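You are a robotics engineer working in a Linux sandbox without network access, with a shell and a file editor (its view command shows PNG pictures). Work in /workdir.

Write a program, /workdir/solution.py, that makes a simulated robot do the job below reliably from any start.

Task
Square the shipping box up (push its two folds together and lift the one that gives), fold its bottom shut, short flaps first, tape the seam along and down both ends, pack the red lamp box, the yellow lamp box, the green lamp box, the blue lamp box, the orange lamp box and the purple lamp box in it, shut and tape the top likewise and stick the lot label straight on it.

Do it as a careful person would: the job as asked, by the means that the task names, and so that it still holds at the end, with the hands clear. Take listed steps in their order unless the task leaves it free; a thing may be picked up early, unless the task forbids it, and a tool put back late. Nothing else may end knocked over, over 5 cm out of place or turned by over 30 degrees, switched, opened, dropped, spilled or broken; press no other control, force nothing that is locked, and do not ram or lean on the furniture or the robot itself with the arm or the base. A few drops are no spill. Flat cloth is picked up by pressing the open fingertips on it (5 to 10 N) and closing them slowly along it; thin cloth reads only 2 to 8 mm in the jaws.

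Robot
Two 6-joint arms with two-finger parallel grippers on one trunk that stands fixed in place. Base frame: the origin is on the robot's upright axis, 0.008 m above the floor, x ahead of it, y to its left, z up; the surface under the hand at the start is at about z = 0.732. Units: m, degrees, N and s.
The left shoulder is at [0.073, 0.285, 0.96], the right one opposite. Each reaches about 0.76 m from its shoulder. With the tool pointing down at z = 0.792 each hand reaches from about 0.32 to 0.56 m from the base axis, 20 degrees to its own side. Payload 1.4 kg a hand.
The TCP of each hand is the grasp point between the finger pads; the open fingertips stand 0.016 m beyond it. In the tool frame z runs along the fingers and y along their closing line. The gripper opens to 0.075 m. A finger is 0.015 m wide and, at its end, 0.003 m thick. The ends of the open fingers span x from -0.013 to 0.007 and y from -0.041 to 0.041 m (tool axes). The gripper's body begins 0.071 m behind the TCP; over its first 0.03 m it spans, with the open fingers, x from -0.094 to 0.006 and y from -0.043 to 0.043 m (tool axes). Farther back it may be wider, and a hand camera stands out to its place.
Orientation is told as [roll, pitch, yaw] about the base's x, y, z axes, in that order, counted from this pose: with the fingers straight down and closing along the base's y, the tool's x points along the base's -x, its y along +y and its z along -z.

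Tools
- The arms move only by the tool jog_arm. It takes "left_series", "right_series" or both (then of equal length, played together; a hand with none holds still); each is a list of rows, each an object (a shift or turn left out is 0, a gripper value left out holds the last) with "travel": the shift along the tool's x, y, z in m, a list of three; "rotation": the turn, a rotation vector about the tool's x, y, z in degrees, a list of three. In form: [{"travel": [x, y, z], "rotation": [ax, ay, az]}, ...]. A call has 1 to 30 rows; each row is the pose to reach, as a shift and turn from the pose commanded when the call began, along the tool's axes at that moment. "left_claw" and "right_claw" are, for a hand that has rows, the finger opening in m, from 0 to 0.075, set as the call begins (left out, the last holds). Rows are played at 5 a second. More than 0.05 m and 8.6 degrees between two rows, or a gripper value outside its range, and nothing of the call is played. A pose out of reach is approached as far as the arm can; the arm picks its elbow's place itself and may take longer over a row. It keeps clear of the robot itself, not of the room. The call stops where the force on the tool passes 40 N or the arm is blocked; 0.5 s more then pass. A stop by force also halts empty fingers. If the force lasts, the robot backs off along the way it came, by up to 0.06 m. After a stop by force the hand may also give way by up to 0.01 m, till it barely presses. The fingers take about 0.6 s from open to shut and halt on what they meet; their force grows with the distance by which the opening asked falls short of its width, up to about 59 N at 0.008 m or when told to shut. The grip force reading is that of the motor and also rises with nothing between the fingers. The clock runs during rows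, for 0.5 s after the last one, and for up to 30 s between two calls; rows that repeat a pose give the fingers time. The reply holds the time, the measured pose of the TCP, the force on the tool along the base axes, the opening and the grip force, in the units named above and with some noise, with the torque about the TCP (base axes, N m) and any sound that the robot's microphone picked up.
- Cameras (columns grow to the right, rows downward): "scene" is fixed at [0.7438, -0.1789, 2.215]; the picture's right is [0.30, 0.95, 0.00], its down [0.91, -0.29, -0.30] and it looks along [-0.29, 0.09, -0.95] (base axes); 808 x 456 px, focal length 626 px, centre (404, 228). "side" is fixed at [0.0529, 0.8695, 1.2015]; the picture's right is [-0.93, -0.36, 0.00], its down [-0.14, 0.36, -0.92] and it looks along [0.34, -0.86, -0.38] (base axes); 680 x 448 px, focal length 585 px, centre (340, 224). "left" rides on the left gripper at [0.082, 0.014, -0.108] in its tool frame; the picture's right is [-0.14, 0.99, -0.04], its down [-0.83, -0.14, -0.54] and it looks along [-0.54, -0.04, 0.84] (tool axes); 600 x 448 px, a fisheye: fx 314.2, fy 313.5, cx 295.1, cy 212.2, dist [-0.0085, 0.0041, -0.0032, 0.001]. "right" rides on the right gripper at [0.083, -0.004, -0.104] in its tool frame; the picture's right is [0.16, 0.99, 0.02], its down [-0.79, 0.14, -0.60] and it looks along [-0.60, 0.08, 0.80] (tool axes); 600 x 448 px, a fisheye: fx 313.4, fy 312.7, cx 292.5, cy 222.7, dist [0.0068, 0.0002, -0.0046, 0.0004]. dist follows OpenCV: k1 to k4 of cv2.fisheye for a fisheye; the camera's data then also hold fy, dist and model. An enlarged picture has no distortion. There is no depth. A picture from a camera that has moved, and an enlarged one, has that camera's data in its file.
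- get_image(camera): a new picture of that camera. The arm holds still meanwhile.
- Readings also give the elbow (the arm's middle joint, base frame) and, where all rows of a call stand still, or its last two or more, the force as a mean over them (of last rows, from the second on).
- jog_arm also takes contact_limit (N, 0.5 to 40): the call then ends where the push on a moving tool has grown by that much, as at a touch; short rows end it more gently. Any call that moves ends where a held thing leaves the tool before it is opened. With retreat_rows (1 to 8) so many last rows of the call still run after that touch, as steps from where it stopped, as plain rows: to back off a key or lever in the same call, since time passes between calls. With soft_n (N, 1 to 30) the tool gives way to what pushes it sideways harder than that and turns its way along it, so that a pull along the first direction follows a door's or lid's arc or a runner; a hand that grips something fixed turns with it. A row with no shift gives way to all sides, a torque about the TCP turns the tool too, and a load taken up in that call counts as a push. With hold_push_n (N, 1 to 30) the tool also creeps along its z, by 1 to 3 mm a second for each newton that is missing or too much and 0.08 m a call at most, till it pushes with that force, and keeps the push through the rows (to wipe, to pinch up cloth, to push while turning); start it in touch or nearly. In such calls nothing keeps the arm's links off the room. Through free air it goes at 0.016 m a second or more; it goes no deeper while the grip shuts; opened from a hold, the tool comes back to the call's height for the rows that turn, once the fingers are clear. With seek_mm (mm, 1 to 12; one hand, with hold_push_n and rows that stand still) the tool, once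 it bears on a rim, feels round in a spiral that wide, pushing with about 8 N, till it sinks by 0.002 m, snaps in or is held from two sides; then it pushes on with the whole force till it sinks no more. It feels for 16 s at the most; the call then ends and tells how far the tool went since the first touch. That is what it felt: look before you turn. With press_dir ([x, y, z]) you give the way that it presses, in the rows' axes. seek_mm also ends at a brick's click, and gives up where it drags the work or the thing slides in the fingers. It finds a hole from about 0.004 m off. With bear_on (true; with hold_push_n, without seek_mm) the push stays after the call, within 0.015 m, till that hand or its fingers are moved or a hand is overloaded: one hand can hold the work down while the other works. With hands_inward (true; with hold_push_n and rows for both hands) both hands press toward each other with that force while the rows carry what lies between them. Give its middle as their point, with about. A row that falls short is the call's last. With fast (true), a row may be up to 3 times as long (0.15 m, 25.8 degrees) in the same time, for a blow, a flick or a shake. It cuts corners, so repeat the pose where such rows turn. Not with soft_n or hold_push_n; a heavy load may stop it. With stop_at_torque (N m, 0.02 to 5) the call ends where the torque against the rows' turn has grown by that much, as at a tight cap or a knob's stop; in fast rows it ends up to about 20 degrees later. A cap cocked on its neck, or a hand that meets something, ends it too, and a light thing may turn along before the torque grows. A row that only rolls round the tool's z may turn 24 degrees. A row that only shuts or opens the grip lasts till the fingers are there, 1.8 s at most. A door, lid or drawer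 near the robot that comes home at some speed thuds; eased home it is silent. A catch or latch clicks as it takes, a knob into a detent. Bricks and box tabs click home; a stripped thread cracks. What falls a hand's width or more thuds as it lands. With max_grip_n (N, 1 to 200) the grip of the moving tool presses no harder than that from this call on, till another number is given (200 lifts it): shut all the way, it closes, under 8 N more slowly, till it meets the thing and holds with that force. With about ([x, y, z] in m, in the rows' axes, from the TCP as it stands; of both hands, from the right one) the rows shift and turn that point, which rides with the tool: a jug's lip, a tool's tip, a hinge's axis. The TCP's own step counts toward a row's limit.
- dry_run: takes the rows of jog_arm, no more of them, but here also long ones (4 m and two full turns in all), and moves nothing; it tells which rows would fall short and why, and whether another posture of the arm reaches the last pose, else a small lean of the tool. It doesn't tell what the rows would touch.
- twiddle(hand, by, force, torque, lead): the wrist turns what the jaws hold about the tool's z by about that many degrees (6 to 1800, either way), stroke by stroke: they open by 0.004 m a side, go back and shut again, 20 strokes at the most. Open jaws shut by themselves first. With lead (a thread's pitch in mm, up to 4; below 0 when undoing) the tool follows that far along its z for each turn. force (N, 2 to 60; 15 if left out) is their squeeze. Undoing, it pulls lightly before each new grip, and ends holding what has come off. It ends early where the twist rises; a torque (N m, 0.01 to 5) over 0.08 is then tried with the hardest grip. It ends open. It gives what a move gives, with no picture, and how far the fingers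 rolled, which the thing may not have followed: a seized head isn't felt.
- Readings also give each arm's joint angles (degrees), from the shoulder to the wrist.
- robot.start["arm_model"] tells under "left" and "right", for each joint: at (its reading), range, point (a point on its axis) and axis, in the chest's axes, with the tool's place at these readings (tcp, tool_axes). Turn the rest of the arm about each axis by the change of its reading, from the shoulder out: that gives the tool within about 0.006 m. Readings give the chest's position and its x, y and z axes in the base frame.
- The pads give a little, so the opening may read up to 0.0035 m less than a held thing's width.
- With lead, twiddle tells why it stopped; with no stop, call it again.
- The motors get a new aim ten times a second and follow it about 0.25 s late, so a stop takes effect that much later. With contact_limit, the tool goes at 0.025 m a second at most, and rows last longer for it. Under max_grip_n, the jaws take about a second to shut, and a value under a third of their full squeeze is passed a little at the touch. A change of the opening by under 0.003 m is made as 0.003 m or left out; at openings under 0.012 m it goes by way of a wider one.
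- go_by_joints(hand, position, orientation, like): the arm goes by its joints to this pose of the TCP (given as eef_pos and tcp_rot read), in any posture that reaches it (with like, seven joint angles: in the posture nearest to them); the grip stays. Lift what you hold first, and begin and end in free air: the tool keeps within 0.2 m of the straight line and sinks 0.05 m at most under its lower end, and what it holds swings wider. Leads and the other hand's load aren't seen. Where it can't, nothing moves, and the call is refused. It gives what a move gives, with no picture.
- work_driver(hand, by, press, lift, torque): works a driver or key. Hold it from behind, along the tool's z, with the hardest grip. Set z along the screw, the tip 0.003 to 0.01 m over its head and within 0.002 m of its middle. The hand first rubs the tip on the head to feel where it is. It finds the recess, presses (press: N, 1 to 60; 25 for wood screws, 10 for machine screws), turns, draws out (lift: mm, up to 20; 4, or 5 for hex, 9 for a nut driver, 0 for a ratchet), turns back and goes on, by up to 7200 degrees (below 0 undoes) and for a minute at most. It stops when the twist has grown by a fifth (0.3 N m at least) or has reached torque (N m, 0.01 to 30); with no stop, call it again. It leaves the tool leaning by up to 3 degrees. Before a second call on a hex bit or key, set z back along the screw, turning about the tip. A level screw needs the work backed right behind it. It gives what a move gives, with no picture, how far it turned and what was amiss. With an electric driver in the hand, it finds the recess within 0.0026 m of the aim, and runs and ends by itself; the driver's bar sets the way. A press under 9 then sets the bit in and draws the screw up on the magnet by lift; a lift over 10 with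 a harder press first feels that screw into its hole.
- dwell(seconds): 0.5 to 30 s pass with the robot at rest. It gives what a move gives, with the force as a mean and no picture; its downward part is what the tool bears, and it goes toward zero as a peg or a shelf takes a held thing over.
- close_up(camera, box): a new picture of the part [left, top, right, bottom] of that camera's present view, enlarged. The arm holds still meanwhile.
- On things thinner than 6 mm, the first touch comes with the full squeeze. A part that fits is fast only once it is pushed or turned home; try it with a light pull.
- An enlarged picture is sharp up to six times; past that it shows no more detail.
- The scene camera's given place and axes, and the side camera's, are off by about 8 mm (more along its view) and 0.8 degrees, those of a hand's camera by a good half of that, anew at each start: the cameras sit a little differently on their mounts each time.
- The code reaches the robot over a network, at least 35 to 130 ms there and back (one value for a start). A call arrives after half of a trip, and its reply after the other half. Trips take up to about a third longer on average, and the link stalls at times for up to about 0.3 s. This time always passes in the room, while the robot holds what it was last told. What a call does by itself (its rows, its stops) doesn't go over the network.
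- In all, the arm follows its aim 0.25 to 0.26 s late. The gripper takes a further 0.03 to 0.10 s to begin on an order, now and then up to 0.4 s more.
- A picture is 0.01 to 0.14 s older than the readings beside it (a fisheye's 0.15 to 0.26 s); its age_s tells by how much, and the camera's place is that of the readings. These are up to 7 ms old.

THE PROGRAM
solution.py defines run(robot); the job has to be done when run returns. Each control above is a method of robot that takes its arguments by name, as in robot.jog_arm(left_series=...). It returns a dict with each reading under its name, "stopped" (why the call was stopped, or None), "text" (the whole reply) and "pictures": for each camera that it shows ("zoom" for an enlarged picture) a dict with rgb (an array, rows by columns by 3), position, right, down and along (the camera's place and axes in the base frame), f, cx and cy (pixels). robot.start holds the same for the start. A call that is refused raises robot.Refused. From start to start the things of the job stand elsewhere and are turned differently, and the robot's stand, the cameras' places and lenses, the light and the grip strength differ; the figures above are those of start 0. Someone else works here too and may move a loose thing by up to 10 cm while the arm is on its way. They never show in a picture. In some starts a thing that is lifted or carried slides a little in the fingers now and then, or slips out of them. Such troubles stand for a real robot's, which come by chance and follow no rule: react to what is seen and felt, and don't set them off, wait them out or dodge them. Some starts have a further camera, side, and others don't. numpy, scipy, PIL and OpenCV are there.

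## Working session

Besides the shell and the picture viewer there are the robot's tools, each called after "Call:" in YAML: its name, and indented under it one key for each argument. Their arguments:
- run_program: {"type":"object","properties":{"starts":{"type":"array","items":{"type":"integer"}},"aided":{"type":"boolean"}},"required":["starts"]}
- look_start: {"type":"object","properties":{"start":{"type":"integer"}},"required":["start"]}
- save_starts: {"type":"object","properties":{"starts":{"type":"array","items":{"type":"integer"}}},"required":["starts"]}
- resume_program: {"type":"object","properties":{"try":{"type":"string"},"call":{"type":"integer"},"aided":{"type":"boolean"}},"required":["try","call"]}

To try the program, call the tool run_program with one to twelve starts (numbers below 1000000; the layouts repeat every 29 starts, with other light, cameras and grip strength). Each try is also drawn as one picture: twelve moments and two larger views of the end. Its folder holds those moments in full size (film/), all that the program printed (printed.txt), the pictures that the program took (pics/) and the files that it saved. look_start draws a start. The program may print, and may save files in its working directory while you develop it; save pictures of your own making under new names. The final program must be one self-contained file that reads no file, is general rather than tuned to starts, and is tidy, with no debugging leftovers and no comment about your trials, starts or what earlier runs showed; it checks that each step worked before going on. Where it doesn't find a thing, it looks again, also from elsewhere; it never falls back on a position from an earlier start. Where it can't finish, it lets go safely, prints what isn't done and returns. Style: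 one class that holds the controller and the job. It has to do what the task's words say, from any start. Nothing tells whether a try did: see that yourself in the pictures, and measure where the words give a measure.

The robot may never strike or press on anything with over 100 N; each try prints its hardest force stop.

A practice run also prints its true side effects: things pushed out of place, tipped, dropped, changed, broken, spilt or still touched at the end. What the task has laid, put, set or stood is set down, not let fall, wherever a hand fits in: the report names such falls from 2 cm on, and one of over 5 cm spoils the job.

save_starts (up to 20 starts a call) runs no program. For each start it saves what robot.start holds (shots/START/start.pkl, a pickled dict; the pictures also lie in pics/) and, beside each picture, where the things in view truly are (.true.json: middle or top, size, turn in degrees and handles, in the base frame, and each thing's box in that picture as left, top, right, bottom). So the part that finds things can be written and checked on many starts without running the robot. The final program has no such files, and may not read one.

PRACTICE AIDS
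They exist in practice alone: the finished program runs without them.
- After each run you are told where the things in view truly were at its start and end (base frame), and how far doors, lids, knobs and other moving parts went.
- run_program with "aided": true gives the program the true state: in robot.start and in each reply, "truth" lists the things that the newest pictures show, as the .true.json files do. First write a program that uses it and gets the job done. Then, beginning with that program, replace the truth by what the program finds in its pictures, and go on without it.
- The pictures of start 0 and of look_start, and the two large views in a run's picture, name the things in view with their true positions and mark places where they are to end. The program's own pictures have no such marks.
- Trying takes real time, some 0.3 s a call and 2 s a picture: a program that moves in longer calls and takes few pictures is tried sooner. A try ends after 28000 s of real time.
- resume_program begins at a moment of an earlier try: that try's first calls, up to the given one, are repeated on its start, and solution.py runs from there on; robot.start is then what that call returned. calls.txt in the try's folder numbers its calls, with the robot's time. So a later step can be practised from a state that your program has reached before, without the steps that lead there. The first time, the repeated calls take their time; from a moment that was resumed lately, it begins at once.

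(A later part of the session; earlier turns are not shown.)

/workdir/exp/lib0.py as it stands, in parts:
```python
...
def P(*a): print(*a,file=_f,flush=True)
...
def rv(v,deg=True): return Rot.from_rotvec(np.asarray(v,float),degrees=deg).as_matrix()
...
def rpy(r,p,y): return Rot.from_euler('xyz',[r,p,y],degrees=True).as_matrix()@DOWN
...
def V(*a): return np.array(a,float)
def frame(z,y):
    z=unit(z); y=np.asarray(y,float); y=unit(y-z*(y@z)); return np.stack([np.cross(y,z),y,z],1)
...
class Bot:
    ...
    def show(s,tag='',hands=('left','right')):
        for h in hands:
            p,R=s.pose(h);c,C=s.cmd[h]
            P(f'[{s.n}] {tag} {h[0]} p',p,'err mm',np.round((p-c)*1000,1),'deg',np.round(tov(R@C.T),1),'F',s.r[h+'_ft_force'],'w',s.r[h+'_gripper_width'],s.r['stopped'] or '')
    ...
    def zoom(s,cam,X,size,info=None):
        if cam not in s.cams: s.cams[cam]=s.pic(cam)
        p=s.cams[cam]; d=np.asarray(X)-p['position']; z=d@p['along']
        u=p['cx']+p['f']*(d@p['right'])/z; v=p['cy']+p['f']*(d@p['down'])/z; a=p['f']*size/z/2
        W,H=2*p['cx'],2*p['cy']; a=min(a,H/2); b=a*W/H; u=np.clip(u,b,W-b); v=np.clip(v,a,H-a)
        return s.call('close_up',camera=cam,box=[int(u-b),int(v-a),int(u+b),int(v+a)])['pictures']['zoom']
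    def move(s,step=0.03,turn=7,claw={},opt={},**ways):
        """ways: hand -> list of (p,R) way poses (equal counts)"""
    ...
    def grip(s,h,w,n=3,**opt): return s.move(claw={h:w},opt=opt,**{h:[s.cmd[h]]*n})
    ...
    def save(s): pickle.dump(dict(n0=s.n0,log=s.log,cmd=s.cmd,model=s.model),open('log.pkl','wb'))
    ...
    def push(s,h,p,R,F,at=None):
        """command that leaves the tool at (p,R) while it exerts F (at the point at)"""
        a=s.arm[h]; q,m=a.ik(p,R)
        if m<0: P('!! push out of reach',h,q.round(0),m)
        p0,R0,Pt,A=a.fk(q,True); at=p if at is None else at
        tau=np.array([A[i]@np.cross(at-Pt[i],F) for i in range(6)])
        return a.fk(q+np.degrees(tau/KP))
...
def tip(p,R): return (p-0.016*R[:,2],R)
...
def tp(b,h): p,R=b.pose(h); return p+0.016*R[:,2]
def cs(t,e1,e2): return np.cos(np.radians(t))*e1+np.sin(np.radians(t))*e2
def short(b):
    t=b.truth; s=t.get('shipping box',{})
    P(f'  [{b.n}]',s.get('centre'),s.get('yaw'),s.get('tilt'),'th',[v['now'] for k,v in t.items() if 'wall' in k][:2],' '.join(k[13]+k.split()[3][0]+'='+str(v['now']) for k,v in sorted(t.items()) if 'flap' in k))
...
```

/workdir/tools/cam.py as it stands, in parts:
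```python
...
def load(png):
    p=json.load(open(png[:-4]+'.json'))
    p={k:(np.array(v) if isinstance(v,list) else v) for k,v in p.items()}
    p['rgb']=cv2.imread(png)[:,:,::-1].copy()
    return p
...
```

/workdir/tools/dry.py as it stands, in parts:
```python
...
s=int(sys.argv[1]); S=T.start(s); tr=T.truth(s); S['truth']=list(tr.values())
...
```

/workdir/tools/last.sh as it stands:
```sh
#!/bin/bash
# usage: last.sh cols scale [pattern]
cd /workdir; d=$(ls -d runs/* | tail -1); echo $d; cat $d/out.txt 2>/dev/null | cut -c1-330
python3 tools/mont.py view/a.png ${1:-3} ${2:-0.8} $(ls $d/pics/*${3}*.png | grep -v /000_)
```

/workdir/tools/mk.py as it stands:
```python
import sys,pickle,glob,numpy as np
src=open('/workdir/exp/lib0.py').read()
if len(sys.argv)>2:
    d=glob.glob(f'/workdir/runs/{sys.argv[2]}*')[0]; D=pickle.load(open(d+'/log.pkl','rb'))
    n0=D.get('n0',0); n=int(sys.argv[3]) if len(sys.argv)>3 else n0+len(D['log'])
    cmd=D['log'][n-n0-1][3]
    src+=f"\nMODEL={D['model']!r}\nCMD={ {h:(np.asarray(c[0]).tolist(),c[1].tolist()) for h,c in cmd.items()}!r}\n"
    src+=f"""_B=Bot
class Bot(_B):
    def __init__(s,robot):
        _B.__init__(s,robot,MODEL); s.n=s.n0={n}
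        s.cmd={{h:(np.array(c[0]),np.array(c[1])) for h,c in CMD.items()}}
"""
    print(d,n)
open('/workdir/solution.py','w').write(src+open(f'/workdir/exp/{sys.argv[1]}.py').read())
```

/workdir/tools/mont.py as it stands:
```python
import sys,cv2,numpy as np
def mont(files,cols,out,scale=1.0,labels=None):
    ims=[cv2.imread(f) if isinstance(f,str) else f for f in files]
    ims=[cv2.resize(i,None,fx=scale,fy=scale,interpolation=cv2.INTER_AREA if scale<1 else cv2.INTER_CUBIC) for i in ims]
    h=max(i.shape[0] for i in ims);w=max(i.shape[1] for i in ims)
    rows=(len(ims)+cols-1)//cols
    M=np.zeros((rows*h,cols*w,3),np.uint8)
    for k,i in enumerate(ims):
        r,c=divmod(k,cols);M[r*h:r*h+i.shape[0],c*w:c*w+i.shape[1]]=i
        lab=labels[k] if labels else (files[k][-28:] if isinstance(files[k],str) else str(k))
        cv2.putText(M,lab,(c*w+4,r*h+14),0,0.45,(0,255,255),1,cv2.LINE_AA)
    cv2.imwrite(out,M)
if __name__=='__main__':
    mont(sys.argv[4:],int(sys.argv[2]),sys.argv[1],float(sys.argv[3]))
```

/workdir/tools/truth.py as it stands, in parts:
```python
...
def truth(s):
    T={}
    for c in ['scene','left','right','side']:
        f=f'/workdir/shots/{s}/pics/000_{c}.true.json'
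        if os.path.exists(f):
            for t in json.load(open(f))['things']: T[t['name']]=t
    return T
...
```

```bash
cd /workdir && cat > exp/e16.py <<'E'
def run(robot):
    b=Bot(robot); T=0.733
    yaw=-56; u=cs(yaw,X,Y); a=np.cross(Z,u); c=V(0.406,0.056,T+0.1835)
    def B(x,y,z): return c+x*u+y*a+z*Z
    def look(): b.zoom('side',c,0.3); short(b); b.show('',['left'])
    RL=frame(-cs(15,Z,-u),a)
    b.move(left=[tip(B(-0.075,0,0.05),frame(-cs(30,Z,-u),a))],claw={'left':0})
    for z in(0,-0.012,-0.025,-0.04,-0.06):
        b.move(left=[tip(B(-0.075,0,z),RL)],step=0.012); look()
    b.move(left=[tip(B(-0.075,0,0.05),frame(-cs(30,Z,-u),a))],step=0.012); look()
    b.zoom('scene',c,0.3)
    b.save()
E
python3 tools/mk.py e16 024 73 && python3 tools/dry.py 3
```

```text
/workdir/runs/024_start3 73
1 arms 112 lamps 206 margin 41 15 [ 27.   0. 106.  47.  76. -26.] [26. 46. 43. 73. 73. -5.]
2 arms 89 lamps 206 margin 35 15 [ 31.  14.  99.  53.  84. -25.] [26. 46. 43. 73. 73. -5.]
4 arms 89 lamps 206 margin 37 15 [ 31.  14. 101.  51.  84. -25.] [26. 46. 43. 73. 73. -5.]
6 arms 89 lamps 206 margin 39 15 [ 31.  15. 103.  48.  84. -25.] [26. 46. 43. 73. 73. -5.]
8 arms 89 lamps 206 margin 42 15 [ 31.  16. 106.  45.  84. -25.] [26. 46. 43. 73. 73. -5.]
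10 arms 88 lamps 206 margin 46 15 [ 31.  18. 109.  40.  84. -25.] [26. 46. 43. 73. 73. -5.]
12 arms 92 lamps 206 margin 41 15 [ 27.   0. 106.  47.  76. -26.] [26. 46. 43. 73. 73. -5.]
```

Call:
resume_program:
  try: "024_start3"
  call: 73
  aided: true

```text
start 3: the program ran to its end; ended at 134 s after 16 calls; force stops 0; side effects: none; picture: runs/027_start3/film.png
truly, at the start (base frame, m): shipping box middle [0.472, 0.069, 0.735], turned -88.0 degrees; red lamp box middle [0.316, -0.224, 0.777], turned 42.0 degrees; shipping box inside top [0.423, 0.068, 0.811], turned -88.0 degrees; yellow lamp box middle [0.383, -0.257, 0.777], turned -160.0 degrees; green lamp box middle [0.384, -0.418, 0.777], turned -133.0 degrees; blue lamp box middle [0.371, -0.509, 0.777], turned 38.0 degrees; orange lamp box middle [0.493, -0.281, 0.777], turned 177.0 degrees; purple lamp box middle [0.378, -0.332, 0.777], turned -2.0 degrees; lot label middle [0.499, 0.501, 0.808], turned -67.0 degrees; shipping box front bottom flap middle [0.379, 0.066, 0.735], turned to 0.0 degrees (shut 90.0, open 0.0); shipping box back bottom flap middle [0.383, -0.083, 0.744], turned to 0.0 degrees (shut 90.0, open 0.0); shipping box left bottom flap middle [0.382, 0.102, 0.741], turned to 0.0 degrees (shut 90.0, open 0.0); shipping box back wall middle [0.477, -0.081, 0.744], turned to 178.0 degrees (shut 90.0, open 0.0); shipping box left wall middle [0.471, 0.104, 0.741], turned to 2.0 degrees (shut 90.0, open 0.0); shipping box back top flap middle [0.57, -0.078, 0.744], turned to 0.0 degrees (shut 90.0, open 0.0); shipping box left top flap middle [0.561, 0.107, 0.741], turned to 0.0 degrees (shut 90.0, open 0.0)
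truly, at the end (base frame, m): shipping box middle [0.307, 0.064, 0.864], turned -56.0 degrees; red lamp box middle [0.316, -0.224, 0.777], turned 42.0 degrees; shipping box inside top [0.371, 0.106, 0.914], turned -56.0 degrees; yellow lamp box middle [0.383, -0.257, 0.777], turned -160.0 degrees; green lamp box middle [0.384, -0.418, 0.777], turned -133.0 degrees; blue lamp box middle [0.371, -0.509, 0.777], turned 38.0 degrees; orange lamp box middle [0.493, -0.281, 0.777], turned 177.0 degrees; purple lamp box middle [0.378, -0.332, 0.777], turned -2.0 degrees; lot label middle [0.499, 0.501, 0.808], turned -67.0 degrees; shipping box front bottom flap middle [0.307, 0.063, 0.958], turned to -0.5 degrees (shut 90.0, open 0.0); shipping box left bottom flap middle [0.329, 0.169, 0.933], turned to 63.8 degrees (shut 90.0, open 0.0); shipping box right bottom flap middle [0.434, 0.012, 0.954], turned to 1.4 degrees (shut 90.0, open 0.0); shipping box back bottom flap middle [0.437, 0.145, 0.958], turned to 0.5 degrees (shut 90.0, open 0.0); shipping box right wall middle [0.434, 0.012, 0.864], turned to 88.5 degrees (shut 90.0, open 0.0); shipping box back wall middle [0.437, 0.146, 0.864], turned to 91.5 degrees (shut 90.0, open 0.0); shipping box left wall middle [0.31, 0.198, 0.864], turned to 88.5 degrees (shut 90.0, open 0.0)
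truly, parts that move: shipping box front bottom flap turns from 90 (shut) to 0 (open) degrees: 0 at the start, -0.5 to 0 on the way, -0.5 at the end; shipping box back bottom flap turns from 90 (shut) to 0 (open) degrees: 0 at the start, 0 to 0.5 on the way, 0.5 at the end; shipping box left bottom flap turns from 90 (shut) to 0 (open) degrees: 0 at the start, 0 to 116.5 on the way, 63.8 at the end; shipping box back wall turns from 90 (shut) to 0 (open) degrees: 178 at the start, 91.3 to 178 on the way, 91.5 at the end; shipping box left wall turns from 90 (shut) to 0 (open) degrees: 2 at the start, 2 to 88.7 on the way, 88.5 at the end; shipping box back top flap turns from 90 (shut) to 0 (open) degrees: 0 at the start, 0 to 0 on the way, 0 at the end; shipping box left top flap turns from 90 (shut) to 0 (open) degrees: 0 at the start, 0 to 0 on the way, 0 at the end; shipping box right bottom flap turns from 90 (shut) to 0 (open) degrees: 1.5 at the start, 1.4 to 1.5 on the way, 1.4 at the end
```

```bash
cd /workdir && tools/last.sh 4 0.55
```

```text
runs/027_start3
  [77] [0.341, 0.015, 0.864] -56.0 90 th [88.7, 88.7] bb=0.5 fb=-0.5 lb=77.9 rb=1.5
[77]  l p [0.3651 0.1183 0.9388] err mm [ 3.4 -3.3  6.8] deg [-1.6 -1.2 -0.2] F [-1.4, 2.1, 1.1] w 0.0 
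  [79] [0.341, 0.015, 0.864] -56.0 90 th [88.7, 88.7] bb=0.5 fb=-0.5 lb=89.1 rb=1.5
[79]  l p [0.366  0.1176 0.9303] err mm [ 4.3 -4.  10.3] deg [-1.4 -1.6 -0.2] F [0.0, -0.1, 4.1] w 0.0 
  [81] [0.341, 0.015, 0.864] -56.0 90 th [88.7, 88.7] bb=0.5 fb=-0.5 lb=105.7 rb=1.5
[81]  l p [0.3653 0.118  0.9182] err mm [ 3.6 -3.6 11.2] deg [-1.3 -1.5 -0.2] F [-3.5, 1.7, 4.0] w 0.0 
  [83] [0.341, 0.015, 0.864] -56.0 90 th [88.7, 88.7] bb=0.5 fb=-0.5 lb=116.5 rb=1.5
[83]  l p [0.3739 0.1129 0.9037] err mm [12.2 -8.7 11.7] deg [-2.3 -3.4 -0.3] F [0.3, -1.1, 3.4] w 0.0 
  [85] [0.308, 0.063, 0.864] -57.0 90 th [91.5, 88.5] bb=0.5 fb=-0.5 lb=81.4 rb=1.4
[85]  l p [0.3669 0.1167 0.8758] err mm [ 5.2 -4.9  3.8] deg [-1.1 -1.3 -0.3] F [-1.0, 0.8, 1.1] w 0.0 
  [87] [0.307, 0.064, 0.864] -56.0 90 th [88.5, 91.5] bb=0.5 fb=-0.5 lb=63.8 rb=1.4
[87]  l p [0.3593 0.1245 0.9763] err mm [-0.3 -0.3 -4.1] deg [0.4 0.4 0.1] F [-1.2, -0.4, -0.9] w 0.0 
```

View /workdir/view/a.png

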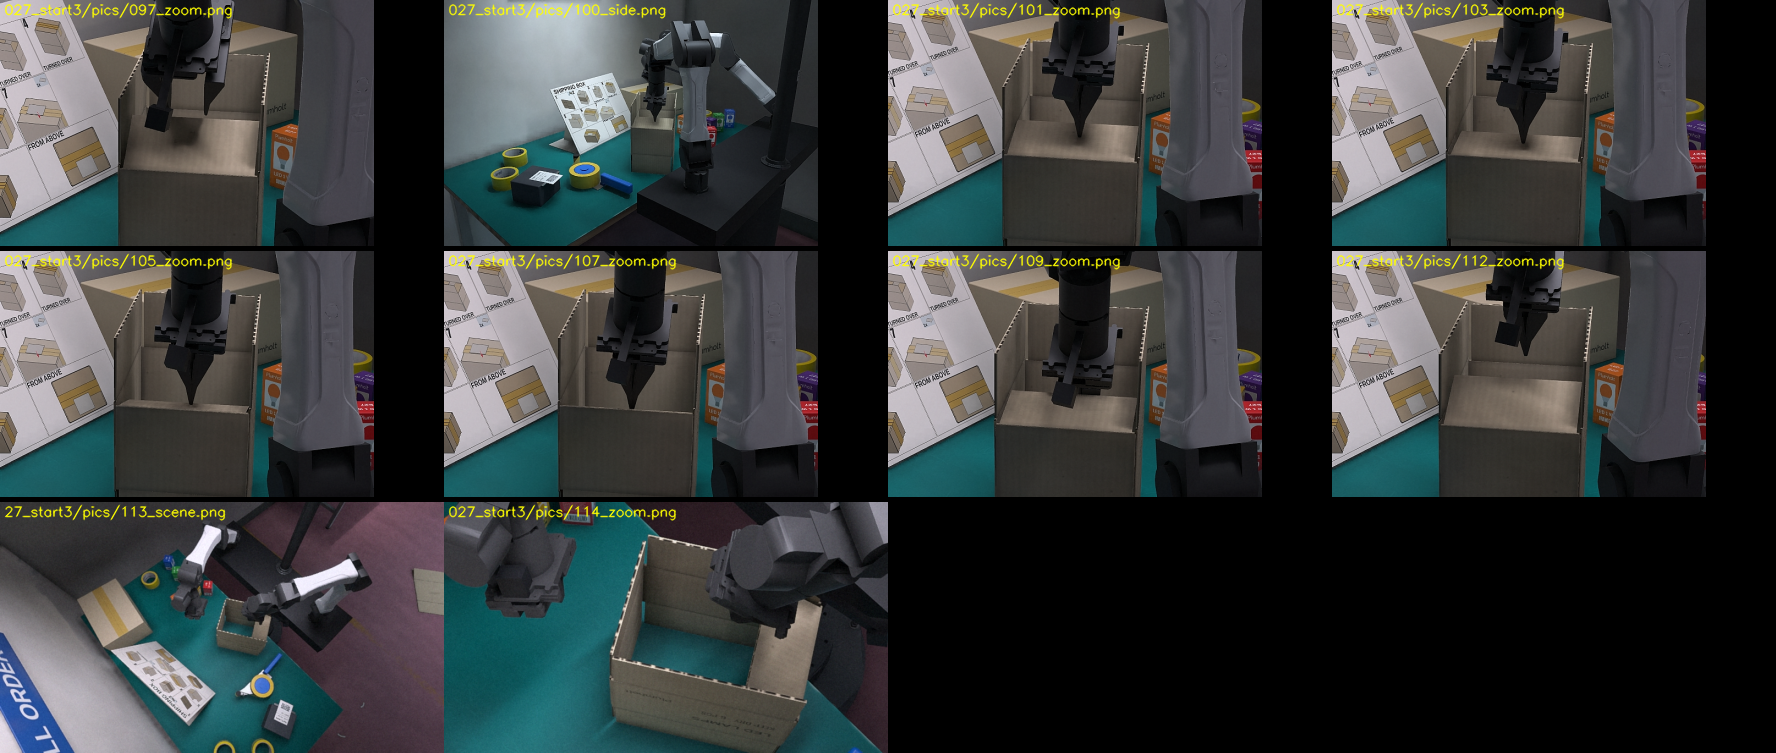

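```bash
cd /workdir && python3 -c "
import sys,pickle; sys.path[:0]=['exp']
from lib0 import *
D=pickle.load(open('runs/026_start3/log.pkl','rb'))
u=cs(-56,X,Y);a=np.cross(Z,u);c=V(0.406,0.056,0.9165);M=np.array([u,a,Z])
for n,k,r,cmd in D['log'][:8]:
    if 'left_eef_pos' in r and n=='jog_arm':
        for h in('left','right'):
            p=V(*r[h+'_eef_pos'])+0.016*rpy(*r[h+'_tcp_rot'])[:,2]; q=cmd[h][0]+0.016*cmd[h][1][:,2]
            print(n,h,M@(p-c),M@(q-c),r[h+'_ft_force'])
"; ls runs/026_start3/pics | tail; python3 tools/mont.py view/a.png 2 1 $(ls runs/026_start3/pics/*zoom.png | tail -5 | head -2)
```

```text
jog_arm left [-0.1199  0.0003 -0.0095] [-0.12   0.    -0.012] [2.0, 0.2, 2.8]
jog_arm right [0.1411 0.0068 0.0622] [0.14 0.   0.06] [-1.9, 0.0, -1.2]
jog_arm left [-0.1208  0.0006 -0.0094] [-0.12   0.    -0.012] [-1.4, 3.2, 4.3]
jog_arm right [0.0965 0.0129 0.0088] [ 0.0551  0.     -0.0056] [4.7, -4.0, 2.2]
jog_arm left [-0.121   0.0003 -0.0094] [-0.12   0.    -0.012] [-1.6, 2.3, 3.7]
jog_arm right [0.0971 0.0272 0.0032] [ 0.0698  0.02   -0.0009] [-4.3, -6.3, -2.4]
jog_arm left [-0.121  -0.0005 -0.0095] [-0.12   0.    -0.012] [-2.1, 1.6, 2.8]
jog_arm right [0.0968 0.0272 0.0035] [ 0.0698  0.02   -0.0009] [0.3, -4.4, 0.1]
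jog_arm left [-0.064  -0.0778  0.0942] [-0.062 -0.077  0.095] [-2.9, 3.2, -3.2]
jog_arm right [0.0803 0.024  0.0033] [ 0.0698  0.02   -0.0009] [-1.2, -2.1, -1.7]
101_zoom.json
101_zoom.png
106_zoom.json
106_zoom.png
108_zoom.json
108_zoom.png
111_zoom.json
111_zoom.png
113_zoom.json
113_zoom.png
```

View /workdir/view/a.png

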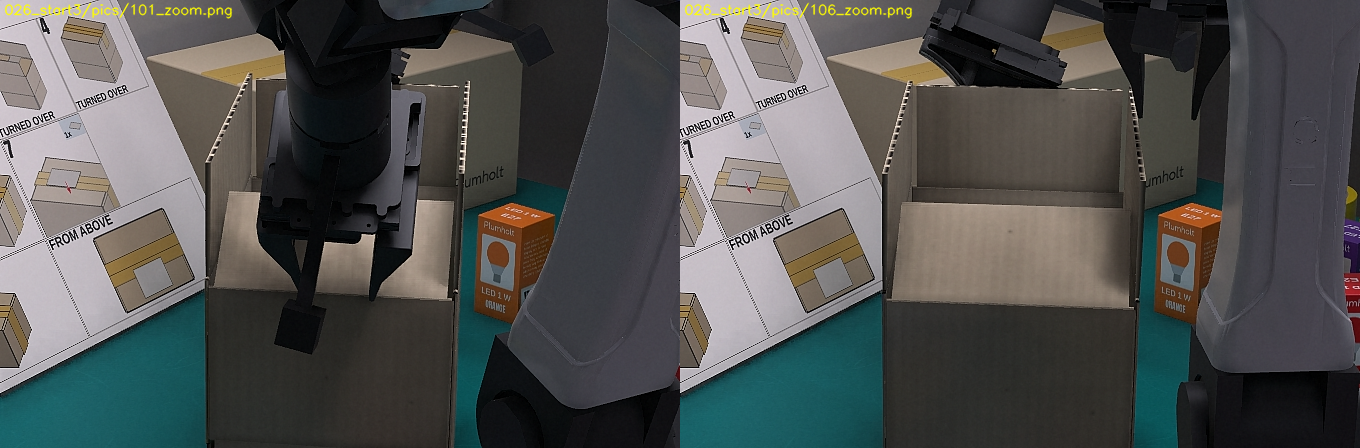

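```bash
cd /workdir && python3 -c "
import sys,pickle; sys.path[:0]=['exp']
from lib0 import *
D=pickle.load(open('runs/024_start3/log.pkl','rb'))
u=cs(-59,X,Y);a=np.cross(Z,u);c=V(0.440,0.027,0.9165);M=np.array([u,a,Z])
for n,k,r,cmd in D['log'][:16]:
    if 'left_eef_pos' in r and n=='jog_arm':
        for h in('left','right'):
            p=V(*r[h+'_eef_pos'])+0.016*rpy(*r[h+'_tcp_rot'])[:,2]; q=cmd[h][0]+0.016*cmd[h][1][:,2]
            print(n,h,M@(p-c),M@(q-c),M@r[h+'_ft_force'])
"; python3 tools/mont.py view/a.png 3 0.9 $(ls runs/024_start3/pics/*zoom.png | tail -7 | head -3)
```

```text
jog_arm left [-0.1696  0.001   0.0927] [-0.1705  0.      0.0933] [-0.394   0.7034 -0.4   ]
jog_arm right [0.1526 0.0003 0.0589] [0.1505 0.     0.0586] [-2.1996 -6.9615 -3.    ]
jog_arm left [-0.101  -0.0035  0.0328] [-0.0829 -0.      0.0409] [-4.3219 -0.2031  0.3   ]
jog_arm right [0.1078 0.0033 0.0435] [0.0829 0.     0.0409] [4.9068 3.1182 2.    ]
jog_arm left [-0.0762 -0.0013  0.004 ] [-0.0621 -0.     -0.0047] [-7.4434 -0.5441  7.3   ]
jog_arm right [0.1097 0.0137 0.0147] [ 0.0621 -0.     -0.0047] [5.9351 1.917  3.7   ]
jog_arm left [-0.0963  0.0009  0.0477] [-0.0987 -0.      0.0484] [ 1.7493 -0.0011  0.5   ]
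jog_arm right [0.0997 0.0005 0.0489] [ 0.0987 -0.      0.0484] [-0.1729 -2.2294 -1.5   ]
jog_arm left [-0.0614  0.0051 -0.0178] [-0.0738  0.     -0.0325] [ 0.2229 -0.0173  2.9   ]
jog_arm right [0.0873 0.0144 0.0032] [ 0.0738 -0.     -0.0325] [ 2.8132  0.9929 12.2   ]
jog_arm left [-0.0828 -0.0004  0.0365] [-0.0829 -0.      0.0409] [ 0.6    -0.3605 -0.7   ]
jog_arm right [0.0827 0.0005 0.043 ] [0.0829 0.     0.0409] [-0.5507 -3.0523 -1.8   ]
```

View /workdir/view/a.png

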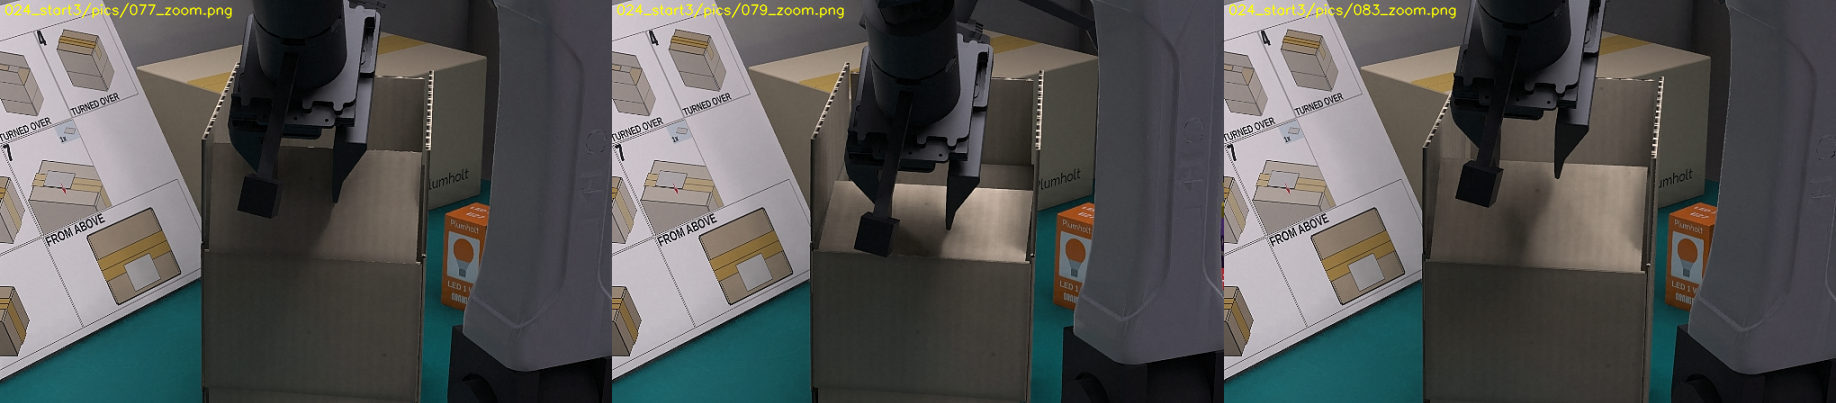

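```bash
cd /workdir
cat >> exp/lib0.py <<'E'
class Box:
    def __init__(s,b,top,sign=1): s.b=b; s.top=top; s.sign=sign
    def look(s,cam='side',size=0.3):
        b=s.b; b.zoom(cam,getattr(s,'c',V(0.41,0.05,s.top)),size); short(b); t=b.truth.get('shipping box inside')
        if t: s.set(t['top'],(t['yaw']+145)%180-145); P('    box',s.c,s.yaw,' tips',s.loc(tp(b,'left')),s.loc(tp(b,'right')),'F',(s.M@b.r['left_ft_force']).round(1),(s.M@b.r['right_ft_force']).round(1)) if 'left_eef_pos' in b.r else 0
    def set(s,c,yaw): s.c=V(c[0],c[1],s.top); s.yaw=yaw; s.u=cs(yaw,X,Y); s.a=np.cross(Z,s.u); s.M=np.array([s.u,s.a,Z])
    def __call__(s,x,y,z): return s.c+V(x,y,z)@s.M
    def loc(s,p): return s.M@(p-s.c)
def ptip(b,h,p,R,F): return b.push(h,*tip(p,R),F,p)
E
cat > exp/e17.py <<'E'
def run(robot):
    b=Bot(robot); T=0.733
    B=Box(b,T+0.1835); B.set((0.406,0.056),-56); u,a=B.u,B.a
    global EXTRA; EXTRA=lambda pose:([],[(B(0,0,-0.09),rv(Z*B.yaw),V(.114,.079,.093))])
    dry=robot.__class__.__name__=='Fake'
    def look(cam='side'):
        if not dry: B.look(cam)
    def arc(h,K,inw,al,R,r,M):
        n=cs(al+90,Z,inw); return ptip(b,h,K+r*cs(al,Z,inw)-0.005*n,R,n*M/r)
    RL=frame(-cs(50,Z,-u),a); RR=rv(u*20)@frame(-cs(25,Z,u),-u)
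    b.move(left=[tip(B(-0.145,0,0.04),RL),tip(B(-0.135,0,-0.025),RL)],right=[tip(B(0.14,0,0.06),RR)]*2,step=0.015,claw={'right':0})
    A=(0,5,10,25,40,55,70,85,100,110); M=np.interp(A,[0,10,60,110],[0,0.2,0.17,0.14])
    b.move(right=[arc('right',B(0.112,0,0),-u,x,RR,0.058,m) for x,m in zip(A,M)],left=[ptip(b,'left',B(-0.12,0,-0.025),RL,u*m/0.058*max(0,np.cos(np.radians(x)))) for x,m in zip(A,M)],step=0.008); look(); look('scene')
    b.move(right=[arc('right',B(0.112,0.02,0),-u,97,RR,0.05,0.1)])
    w=0.035; b.grip('left',w,1); u,a=B.u,B.a
    def st(y,z,t,F=0*Z,m=0):
        R=rv(u*-t)@frame(-cs(22,Z,-u),a); p=B(-0.062,y,z); return b.push('left',*tip(p-(w/2)*R[:,1],R),F,p)
    b.move(left=[tip(B(-0.15,0,0.05),RL),tip(B(-0.13,-0.03,0.1),frame(-cs(25,Z,-u),a)),st(-0.06,0.095,0)],step=0.02); look()
    b.move(left=[st(-0.06,0.02,0),st(-0.06,-0.008,0,-2.5*Z)],step=0.012); look()
    b.move(left=[st(-0.072,-0.006,x,-2.5*Z) for x in(15,35)],step=0.012,turn=5); look()
    b.move(left=[st(-0.072,-0.006,55,-2.5*Z)],step=0.012,turn=5); look()
    b.move(left=[st(-0.072,-0.006,70,-2.5*Z)],step=0.012,turn=5); look(); b.show()
    b.save()
E
python3 tools/mk.py e17 024 73 && python3 tools/dry.py 3
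```

```text
/workdir/runs/024_start3 73
1 arms 143 lamps 184 margin 27 -5 [ 11. -18. 148.  10.  57. -33.] [ 20.  60.  14.  93.  61. -15.]
2 arms 171 lamps 162 margin 27 -0 [ 14. -15. 147.   7.  59. -30.] [30. 43. 65. 55. 66. -4.]
3 arms 179 lamps 184 margin 28 25 [ 14. -15. 147.   7.  59. -30.] [30. 49. 51. 63. 65. -5.]
4 arms 179 lamps 184 margin 28 25 [ 14. -15. 147.   7.  59. -30.] [30. 49. 51. 63. 65. -5.]
5 arms 102 lamps 184 margin 23 25 [ 43.   4.  90.  65.  85. -12.] [30. 49. 51. 63. 65. -5.]
6 arms 77 lamps 184 margin 26 25 [ 43.   6. 113.  42.  85. -12.] [30. 49. 51. 63. 65. -5.]
7 arms 69 lamps 184 margin 32 25 [ 27.  18. 101.  56.  51. -20.] [30. 49. 51. 63. 65. -5.]
8 arms 66 lamps 184 margin 17 25 [ 20.  32.  92.  71.  35. -33.] [30. 49. 51. 63. 65. -5.]
9 arms 66 lamps 184 margin -2 25 [ 17.  46.  82.  90.  26. -50.] [30. 49. 51. 63. 65. -5.]
```

Call:
resume_program:
  try: "024_start3"
  call: 73
  aided: true

```text
start 3: the program ran to its end; ended at 146 s after 18 calls; force stops 0; side effects: small carton front bottom is still touched; picture: runs/028_start3/film.png
truly, at the start (base frame, m): shipping box middle [0.472, 0.069, 0.735], turned -88.0 degrees; red lamp box middle [0.316, -0.224, 0.777], turned 42.0 degrees; shipping box inside top [0.423, 0.068, 0.811], turned -88.0 degrees; yellow lamp box middle [0.383, -0.257, 0.777], turned -160.0 degrees; green lamp box middle [0.384, -0.418, 0.777], turned -133.0 degrees; blue lamp box middle [0.371, -0.509, 0.777], turned 38.0 degrees; orange lamp box middle [0.493, -0.281, 0.777], turned 177.0 degrees; purple lamp box middle [0.378, -0.332, 0.777], turned -2.0 degrees; lot label middle [0.499, 0.501, 0.808], turned -67.0 degrees; shipping box front bottom flap middle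 [0.379, 0.066, 0.735], turned to 0.0 degrees (shut 90.0, open 0.0); shipping box back bottom flap middle [0.383, -0.083, 0.744], turned to 0.0 degrees (shut 90.0, open 0.0); shipping box left bottom flap middle [0.382, 0.102, 0.741], turned to 0.0 degrees (shut 90.0, open 0.0); shipping box back wall middle [0.477, -0.081, 0.744], turned to 178.0 degrees (shut 90.0, open 0.0); shipping box left wall middle [0.471, 0.104, 0.741], turned to 2.0 degrees (shut 90.0, open 0.0); shipping box back top flap middle [0.57, -0.078, 0.744], turned to 0.0 degrees (shut 90.0, open 0.0); shipping box left top flap middle [0.561, 0.107, 0.741], turned to 0.0 degrees (shut 90.0, open 0.0)
truly, at the end (base frame, m): shipping box middle [0.455, 0.176, 0.908], turned -65.0 degrees; red lamp box middle [0.316, -0.224, 0.777], turned 42.0 degrees; shipping box inside top [0.535, 0.214, 0.929], turned -65.0 degrees; green lamp box middle [0.384, -0.418, 0.777], turned -133.0 degrees; blue lamp box middle [0.371, -0.509, 0.777], turned 38.0 degrees; orange lamp box middle [0.493, -0.281, 0.777], turned 177.0 degrees; purple lamp box middle [0.378, -0.332, 0.777], turned -2.0 degrees; lot label middle [0.499, 0.501, 0.808], turned -67.0 degrees; shipping box front top flap middle [0.428, 0.158, 0.82], turned to -0.8 degrees (shut 90.0, open 0.0); shipping box front bottom flap middle [0.482, 0.193, 0.996], turned to 1.0 degrees (shut 90.0, open 0.0); shipping box right wall middle [0.57, 0.101, 0.888], turned to 87.5 degrees (shut 90.0, open 0.0); shipping box right top flap middle [0.544, 0.084, 0.804], turned to -0.0 degrees (shut 90.0, open 0.0); shipping box left wall middle [0.475, 0.303, 0.877], turned to 87.5 degrees (shut 90.0, open 0.0); shipping box right bottom flap middle [0.595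, 0.119, 0.973], turned to 2.5 degrees (shut 90.0, open 0.0); shipping box left bottom flap middle [0.508, 0.287, 0.947], turned to 57.0 degrees (shut 90.0, open 0.0); shipping box left top flap middle [0.449, 0.286, 0.792], turned to 0.9 degrees (shut 90.0, open 0.0)
truly, parts that move: shipping box front bottom flap turns from 90 (shut) to 0 (open) degrees: 0 at the start, -3.1 to 1.1 on the way, 1 at the end; shipping box back bottom flap turns from 90 (shut) to 0 (open) degrees: 0 at the start, 0 to 0.5 on the way, 0.5 at the end; shipping box left bottom flap turns from 90 (shut) to 0 (open) degrees: 0 at the start, 0 to 57.2 on the way, 57 at the end; shipping box back wall turns from 90 (shut) to 0 (open) degrees: 178 at the start, 91.3 to 178 on the way, 92.7 at the end; shipping box left wall turns from 90 (shut) to 0 (open) degrees: 2 at the start, 2 to 88.7 on the way, 87.5 at the end; shipping box back top flap turns from 90 (shut) to 0 (open) degrees: 0 at the start, 0 to 0 on the way, 0 at the end; shipping box left top flap turns from 90 (shut) to 0 (open) degrees: 0 at the start, 0 to 0.9 on the way, 0.9 at the end; shipping box right bottom flap turns from 90 (shut) to 0 (open) degrees: 1.5 at the start, 1.5 to 4.5 on the way, 2.5 at the end
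```

```bash
cd /workdir && cat > tools/last.sh <<'E'
#!/bin/bash
# usage: last.sh cols scale [pattern] [count]
cd /workdir; d=$(ls -d runs/* | tail -1); echo $d; cat $d/out.txt 2>/dev/null | cut -c1-330
python3 tools/mont.py view/a.png ${1:-3} ${2:-0.8} $(ls -v $d/pics/*${3}*.png | grep -v /000_ | tail -${4:-99})
E
tools/last.sh 4 0.65 zoom 7
```

```text
runs/028_start3
!! out of reach right 7 13 [ 20.  60.  14.  93.  61. -15.] -4.9
!! out of reach right 0 21 [ 21.  56.  23.  88.  61. -14.] -0.1
  [77] [0.335, 0.027, 0.864] -52.0 90 th [87.7, 87.7] bb=0.5 fb=-0.5 lb=57.1 lt=0.2 rb=2.6 rt=-0.0
    box [0.396  0.073  0.9165] -52.0  tips [-0.1137  0.0023 -0.0363] [ 0.1095  0.0013 -0.0005] F [-3.1  0.8 -0.3] [ 6.4  5.8 10.9]
  [79] [0.335, 0.027, 0.864] -52.0 90 th [87.7, 87.7] bb=0.5 fb=-0.5 lb=57.1 lt=0.2 rb=2.6 rt=-0.0
    box [0.396  0.073  0.9165] -52.0  tips [-0.1137  0.0023 -0.0363] [ 0.1095  0.0013 -0.0005] F [-3.1  0.8 -0.3] [ 6.4  5.8 10.9]
  [83] [0.328, 0.061, 0.864] -47.0 90 th [85.6, 94.4] bb=0.5 fb=-2.4 lb=57.0 rb=2.5 rt=-0.0
    box [0.384  0.113  0.9165] -47.0  tips [-0.0325 -0.0906  0.0942] [0.1133 0.0001 0.0021] F [-2.7 -0.3 -2.9] [-0.4 -2.5  0.4]
  [85] [0.333, 0.089, 0.864] -56.0 90 th [87.3, 87.3] bb=0.5 fb=0.6 lb=57.0 rb=2.5 rt=-0.0
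    box [0.396  0.131  0.9165] -56.0  tips [-0.0493 -0.1099 -0.0115] [ 0.1195 -0.0023  0.0023] F [-0.1  0.2 -0.2] [-0.8 -2.7  1. ]
  [87] [0.389, 0.15, 0.866] -69.0 91 th [87.6, 87.6] bb=0.5 fb=1.1 ft=-0.8 lb=57.0 rb=2.5 rt=-0.0
    box [0.462  0.178  0.9165] -69.0  tips [-0.0233 -0.1761 -0.0006] [ 0.1374 -0.0539  0.0013] F [-0.  -3.6 -0.6] [ 0.7 -3.1  1. ]
!! push out of reach left [ -3.  45.  72. 100.  42. -60.] -12.484630283362208
!! out of reach left 9 10 [ -3.  46.  72.  98.  43. -61.] -10.4
  [89] [0.455, 0.176, 0.908] -65.0 110 th [87.5, 87.5] fb=0.9 ft=-0.8 lb=57.0 lt=0.9 rb=2.5 rt=-0.0
    box [0.535  0.214  0.9165] -65.0  tips [-0.053  -0.1772  0.0107] [ 0.1351 -0.1447  0.0013] F [ 0.3 -2.8  2.7] [ 0.5 -1.9  0.9]
!! push out of reach left [ -7.  83.  14. 144.  40. -74.] -55.5679887013614
!! out of reach left 4 5 [ -7.  83.  15. 141.  41. -74.] -52.7
  [91] [0.455, 0.176, 0.908] -65.0 110 th [87.5, 87.5] fb=1.0 ft=-0.8 lb=57.0 lt=0.9 rb=2.5 rt=-0.0
    box [0.535  0.214  0.9165] -65.0  tips [-0.0529 -0.1768  0.0107] [ 0.1351 -0.1447  0.0013] F [-0.2 -2.3  2.4] [ 0.7 -1.5 -0.2]
[91]  l p [0.3573 0.1988 0.937 ] err mm [-55.7 -48.2  21.4] deg [ 11.6 -17.7   0.2] F [-2.2, -0.8, 2.4] w 0.0343 
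[91]  r p [0.4601 0.0224 0.9316] err mm [ 8.3 -3.1 12. ] deg [ 0.2 -2.7  0.1] F [-1.1, -1.3, -0.2] w 0.0 
```

View /workdir/view/a.png

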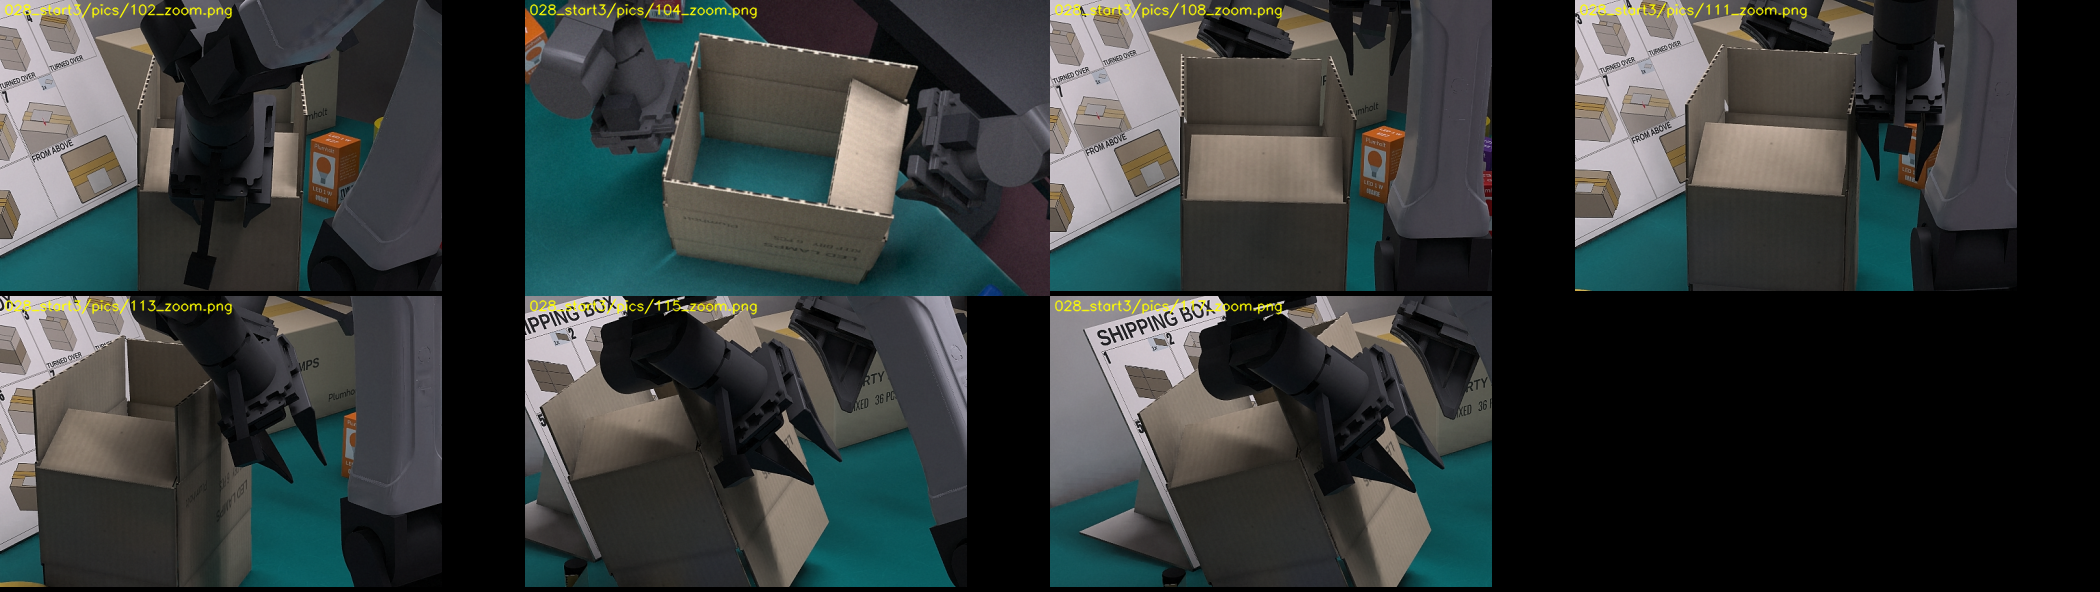

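```bash
cd /workdir && cat > exp/e18.py <<'E'
def run(robot):
    b=Bot(robot); T=0.733
    B=Box(b,T+0.1835); B.set((0.406,0.056),-56); u,a=B.u,B.a; c=B.c
    RL=frame(-cs(50,Z,-u),a); RR=rv(u*30)@frame(-cs(25,Z,u),-u)
    L=B(-0.116,0,-0.02); Rr=B(0.116,0,0.06)
    b.move(left=[tip(B(-0.145,0,0.04),RL),tip(B(-0.135,0,-0.025),RL)],right=[tip(B(0.14,0,0.06),RR)]*2,step=0.015,claw={'right':0})
    for f in(1,2.5,4,5.5,7,9,11,14):
        b.move(left=ptip(b,'left',L,RL,u*f),right=ptip(b,'right',Rr,RR,-u*f),step=0.006); B.look('scene',0.26)
        if b.truth['shipping box right bottom flap']['now']>30: break
    b.save()
E
python3 tools/mk.py e18 024 73
```

```text
/workdir/runs/024_start3 73
```

Call:
resume_program:
  try: "024_start3"
  call: 73
  aided: true

```text
start 3: the program ran to its end; ended at 137 s after 18 calls; force stops 0; side effects: small carton right bottom is still touched; picture: runs/029_start3/film.png
truly, at the start (base frame, m): shipping box middle [0.472, 0.069, 0.735], turned -88.0 degrees; red lamp box middle [0.316, -0.224, 0.777], turned 42.0 degrees; shipping box inside top [0.423, 0.068, 0.811], turned -88.0 degrees; yellow lamp box middle [0.383, -0.257, 0.777], turned -160.0 degrees; green lamp box middle [0.384, -0.418, 0.777], turned -133.0 degrees; blue lamp box middle [0.371, -0.509, 0.777], turned 38.0 degrees; orange lamp box middle [0.493, -0.281, 0.777], turned 177.0 degrees; purple lamp box middle [0.378, -0.332, 0.777], turned -2.0 degrees; lot label middle [0.499, 0.501, 0.808], turned -67.0 degrees; shipping box front bottom flap middle [0.379, 0.066, 0.735], turned to 0.0 degrees (shut 90.0, open 0.0); shipping box back bottom flap middle [0.383, -0.083, 0.744], turned to 0.0 degrees (shut 90.0, open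 0.0); shipping box left bottom flap middle [0.382, 0.102, 0.741], turned to 0.0 degrees (shut 90.0, open 0.0); shipping box back wall middle [0.477, -0.081, 0.744], turned to 178.0 degrees (shut 90.0, open 0.0); shipping box left wall middle [0.471, 0.104, 0.741], turned to 2.0 degrees (shut 90.0, open 0.0); shipping box back top flap middle [0.57, -0.078, 0.744], turned to 0.0 degrees (shut 90.0, open 0.0); shipping box left top flap middle [0.561, 0.107, 0.741], turned to 0.0 degrees (shut 90.0, open 0.0)
truly, at the end (base frame, m): shipping box middle [0.296, 0.068, 0.865], turned -62.0 degrees; red lamp box middle [0.316, -0.224, 0.777], turned 42.0 degrees; shipping box inside top [0.363, 0.105, 0.914], turned -62.0 degrees; yellow lamp box middle [0.383, -0.257, 0.777], turned -160.0 degrees; green lamp box middle [0.384, -0.418, 0.777], turned -133.0 degrees; blue lamp box middle [0.371, -0.509, 0.777], turned 38.0 degrees; orange lamp box middle [0.493, -0.281, 0.777], turned 177.0 degrees; purple lamp box middle [0.378, -0.332, 0.777], turned -2.0 degrees; lot label middle [0.499, 0.501, 0.808], turned -67.0 degrees; shipping box right bottom flap middle [0.415, 0.009, 0.955], turned to 3.2 degrees (shut 90.0, open 0.0); shipping box left bottom flap middle [0.325, 0.176, 0.937], turned to 57.2 degrees (shut 90.0, open 0.0); shipping box back bottom flap middle [0.43, 0.143, 0.958], turned to 0.0 degrees (shut 90.0, open 0.0); shipping box front bottom flap middle [0.295, 0.068, 0.958], turned to -0.5 degrees (shut 90.0, open 0.0); shipping box back wall middle [0.43, 0.143, 0.865], turned to 89.5 degrees (shut 90.0, open 0.0); shipping box right wall middle [0.417, 0.007, 0.865], turned to 90.5 degrees (shut 90.0, open 0.0); shipping box left wall middle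 [0.31, 0.204, 0.864], turned to 90.5 degrees (shut 90.0, open 0.0)
truly, parts that move: shipping box front bottom flap turns from 90 (shut) to 0 (open) degrees: 0 at the start, -0.5 to 0 on the way, -0.5 at the end; shipping box back bottom flap turns from 90 (shut) to 0 (open) degrees: 0 at the start, 0 to 0.5 on the way, 0 at the end; shipping box left bottom flap turns from 90 (shut) to 0 (open) degrees: 0 at the start, 0 to 68.4 on the way, 57.2 at the end; shipping box back wall turns from 90 (shut) to 0 (open) degrees: 178 at the start, 87.6 to 178 on the way, 89.5 at the end; shipping box left wall turns from 90 (shut) to 0 (open) degrees: 2 at the start, 2 to 92.4 on the way, 90.5 at the end; shipping box back top flap turns from 90 (shut) to 0 (open) degrees: 0 at the start, 0 to 0 on the way, 0 at the end; shipping box left top flap turns from 90 (shut) to 0 (open) degrees: 0 at the start, 0 to 0.2 on the way, 0.2 at the end; shipping box right bottom flap turns from 90 (shut) to 0 (open) degrees: 1.5 at the start, 1.5 to 15.7 on the way, 3.2 at the end
```

```bash
cd /workdir && tools/last.sh 2 1 zoom 2
```

```text
runs/029_start3
  [77] [0.342, 0.014, 0.864] -56.0 90 th [88.7, 88.7] bb=0.5 fb=-0.5 lb=57.2 lt=0.2 rb=1.5
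    box [0.406  0.057  0.9165] -56.0  tips [-0.1137 -0.0012 -0.0179] [ 0.1133 -0.002   0.0574] F [-1.4  0.1 -0.6] [0.2 1.2 1.5]
  [79] [0.343, 0.012, 0.864] -56.0 90 th [88.8, 88.8] bb=0.5 fb=-0.5 lb=57.1 lt=0.2 rb=3.0
    box [0.407  0.055  0.9165] -56.0  tips [-0.1114  0.0007 -0.0147] [ 0.1072 -0.0017  0.0611] F [-0.7  1.2  0.8] [ 0.1 -6.3 -2.6]
  [81] [0.343, 0.012, 0.865] -56.0 90 th [89.0, 89.0] bb=0.5 fb=-0.5 lb=57.1 lt=0.2 rb=5.8
    box [0.407  0.055  0.9165] -56.0  tips [-0.1098  0.0008 -0.0133] [ 0.1036 -0.002   0.0615] F [-0.3  0.1 -0.4] [ 2.3  0.2 -0.3]
  [83] [0.343, 0.011, 0.865] -56.0 90 th [89.2, 89.2] bb=0.5 fb=-0.5 lb=57.1 lt=0.2 rb=8.4
    box [0.407  0.054  0.9165] -56.0  tips [-0.1082  0.0009 -0.011 ] [ 0.0999 -0.0022  0.0619] F [-6.  -0.7 -1.6] [ 1.8 -5.7 -1.9]
  [85] [0.344, 0.009, 0.866] -56.0 90 th [90.0, 90.0] bb=0.5 fb=-0.5 lb=57.1 lt=0.2 rb=11.5
    box [0.407  0.053  0.9165] -56.0  tips [-0.1069  0.0015 -0.0085] [ 0.0947 -0.0018  0.0639] F [-3.9 -1.6 -1.3] [3.6 1.8 2.3]
  [87] [0.344, 0.008, 0.867] -56.0 90 th [91.1, 91.1] bb=0.5 fb=-0.5 lb=57.1 rb=15.7
    box [0.407  0.052  0.9165] -56.0  tips [-0.105   0.0018 -0.0056] [ 0.0883 -0.002   0.0647] F [-4.1 -0.2 -0.7] [4.3 0.8 0.5]
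  [89] [0.326, 0.03, 0.872] -58.0 90 th [92.4, 92.4] bb=0.0 fb=-0.5 lb=68.4 rb=8.5
    box [0.389  0.075  0.9165] -58.0  tips [-0.0564  0.0078  0.0179] [ 0.0923 -0.0032  0.0726] F [-2.4 -0.4  0.2] [ 0.8 -2.1  0.3]
  [91] [0.296, 0.068, 0.865] -62.0 90 th [89.5, 90.5] bb=0.0 fb=-0.5 lb=57.2 rb=3.2
    box [0.363  0.105  0.9165] -62.0  tips [-0.0058  0.017   0.0341] [ 0.1038 -0.0017  0.0768] F [-1.  -1.5 -0.1] [2.2 7.2 1.9]
```

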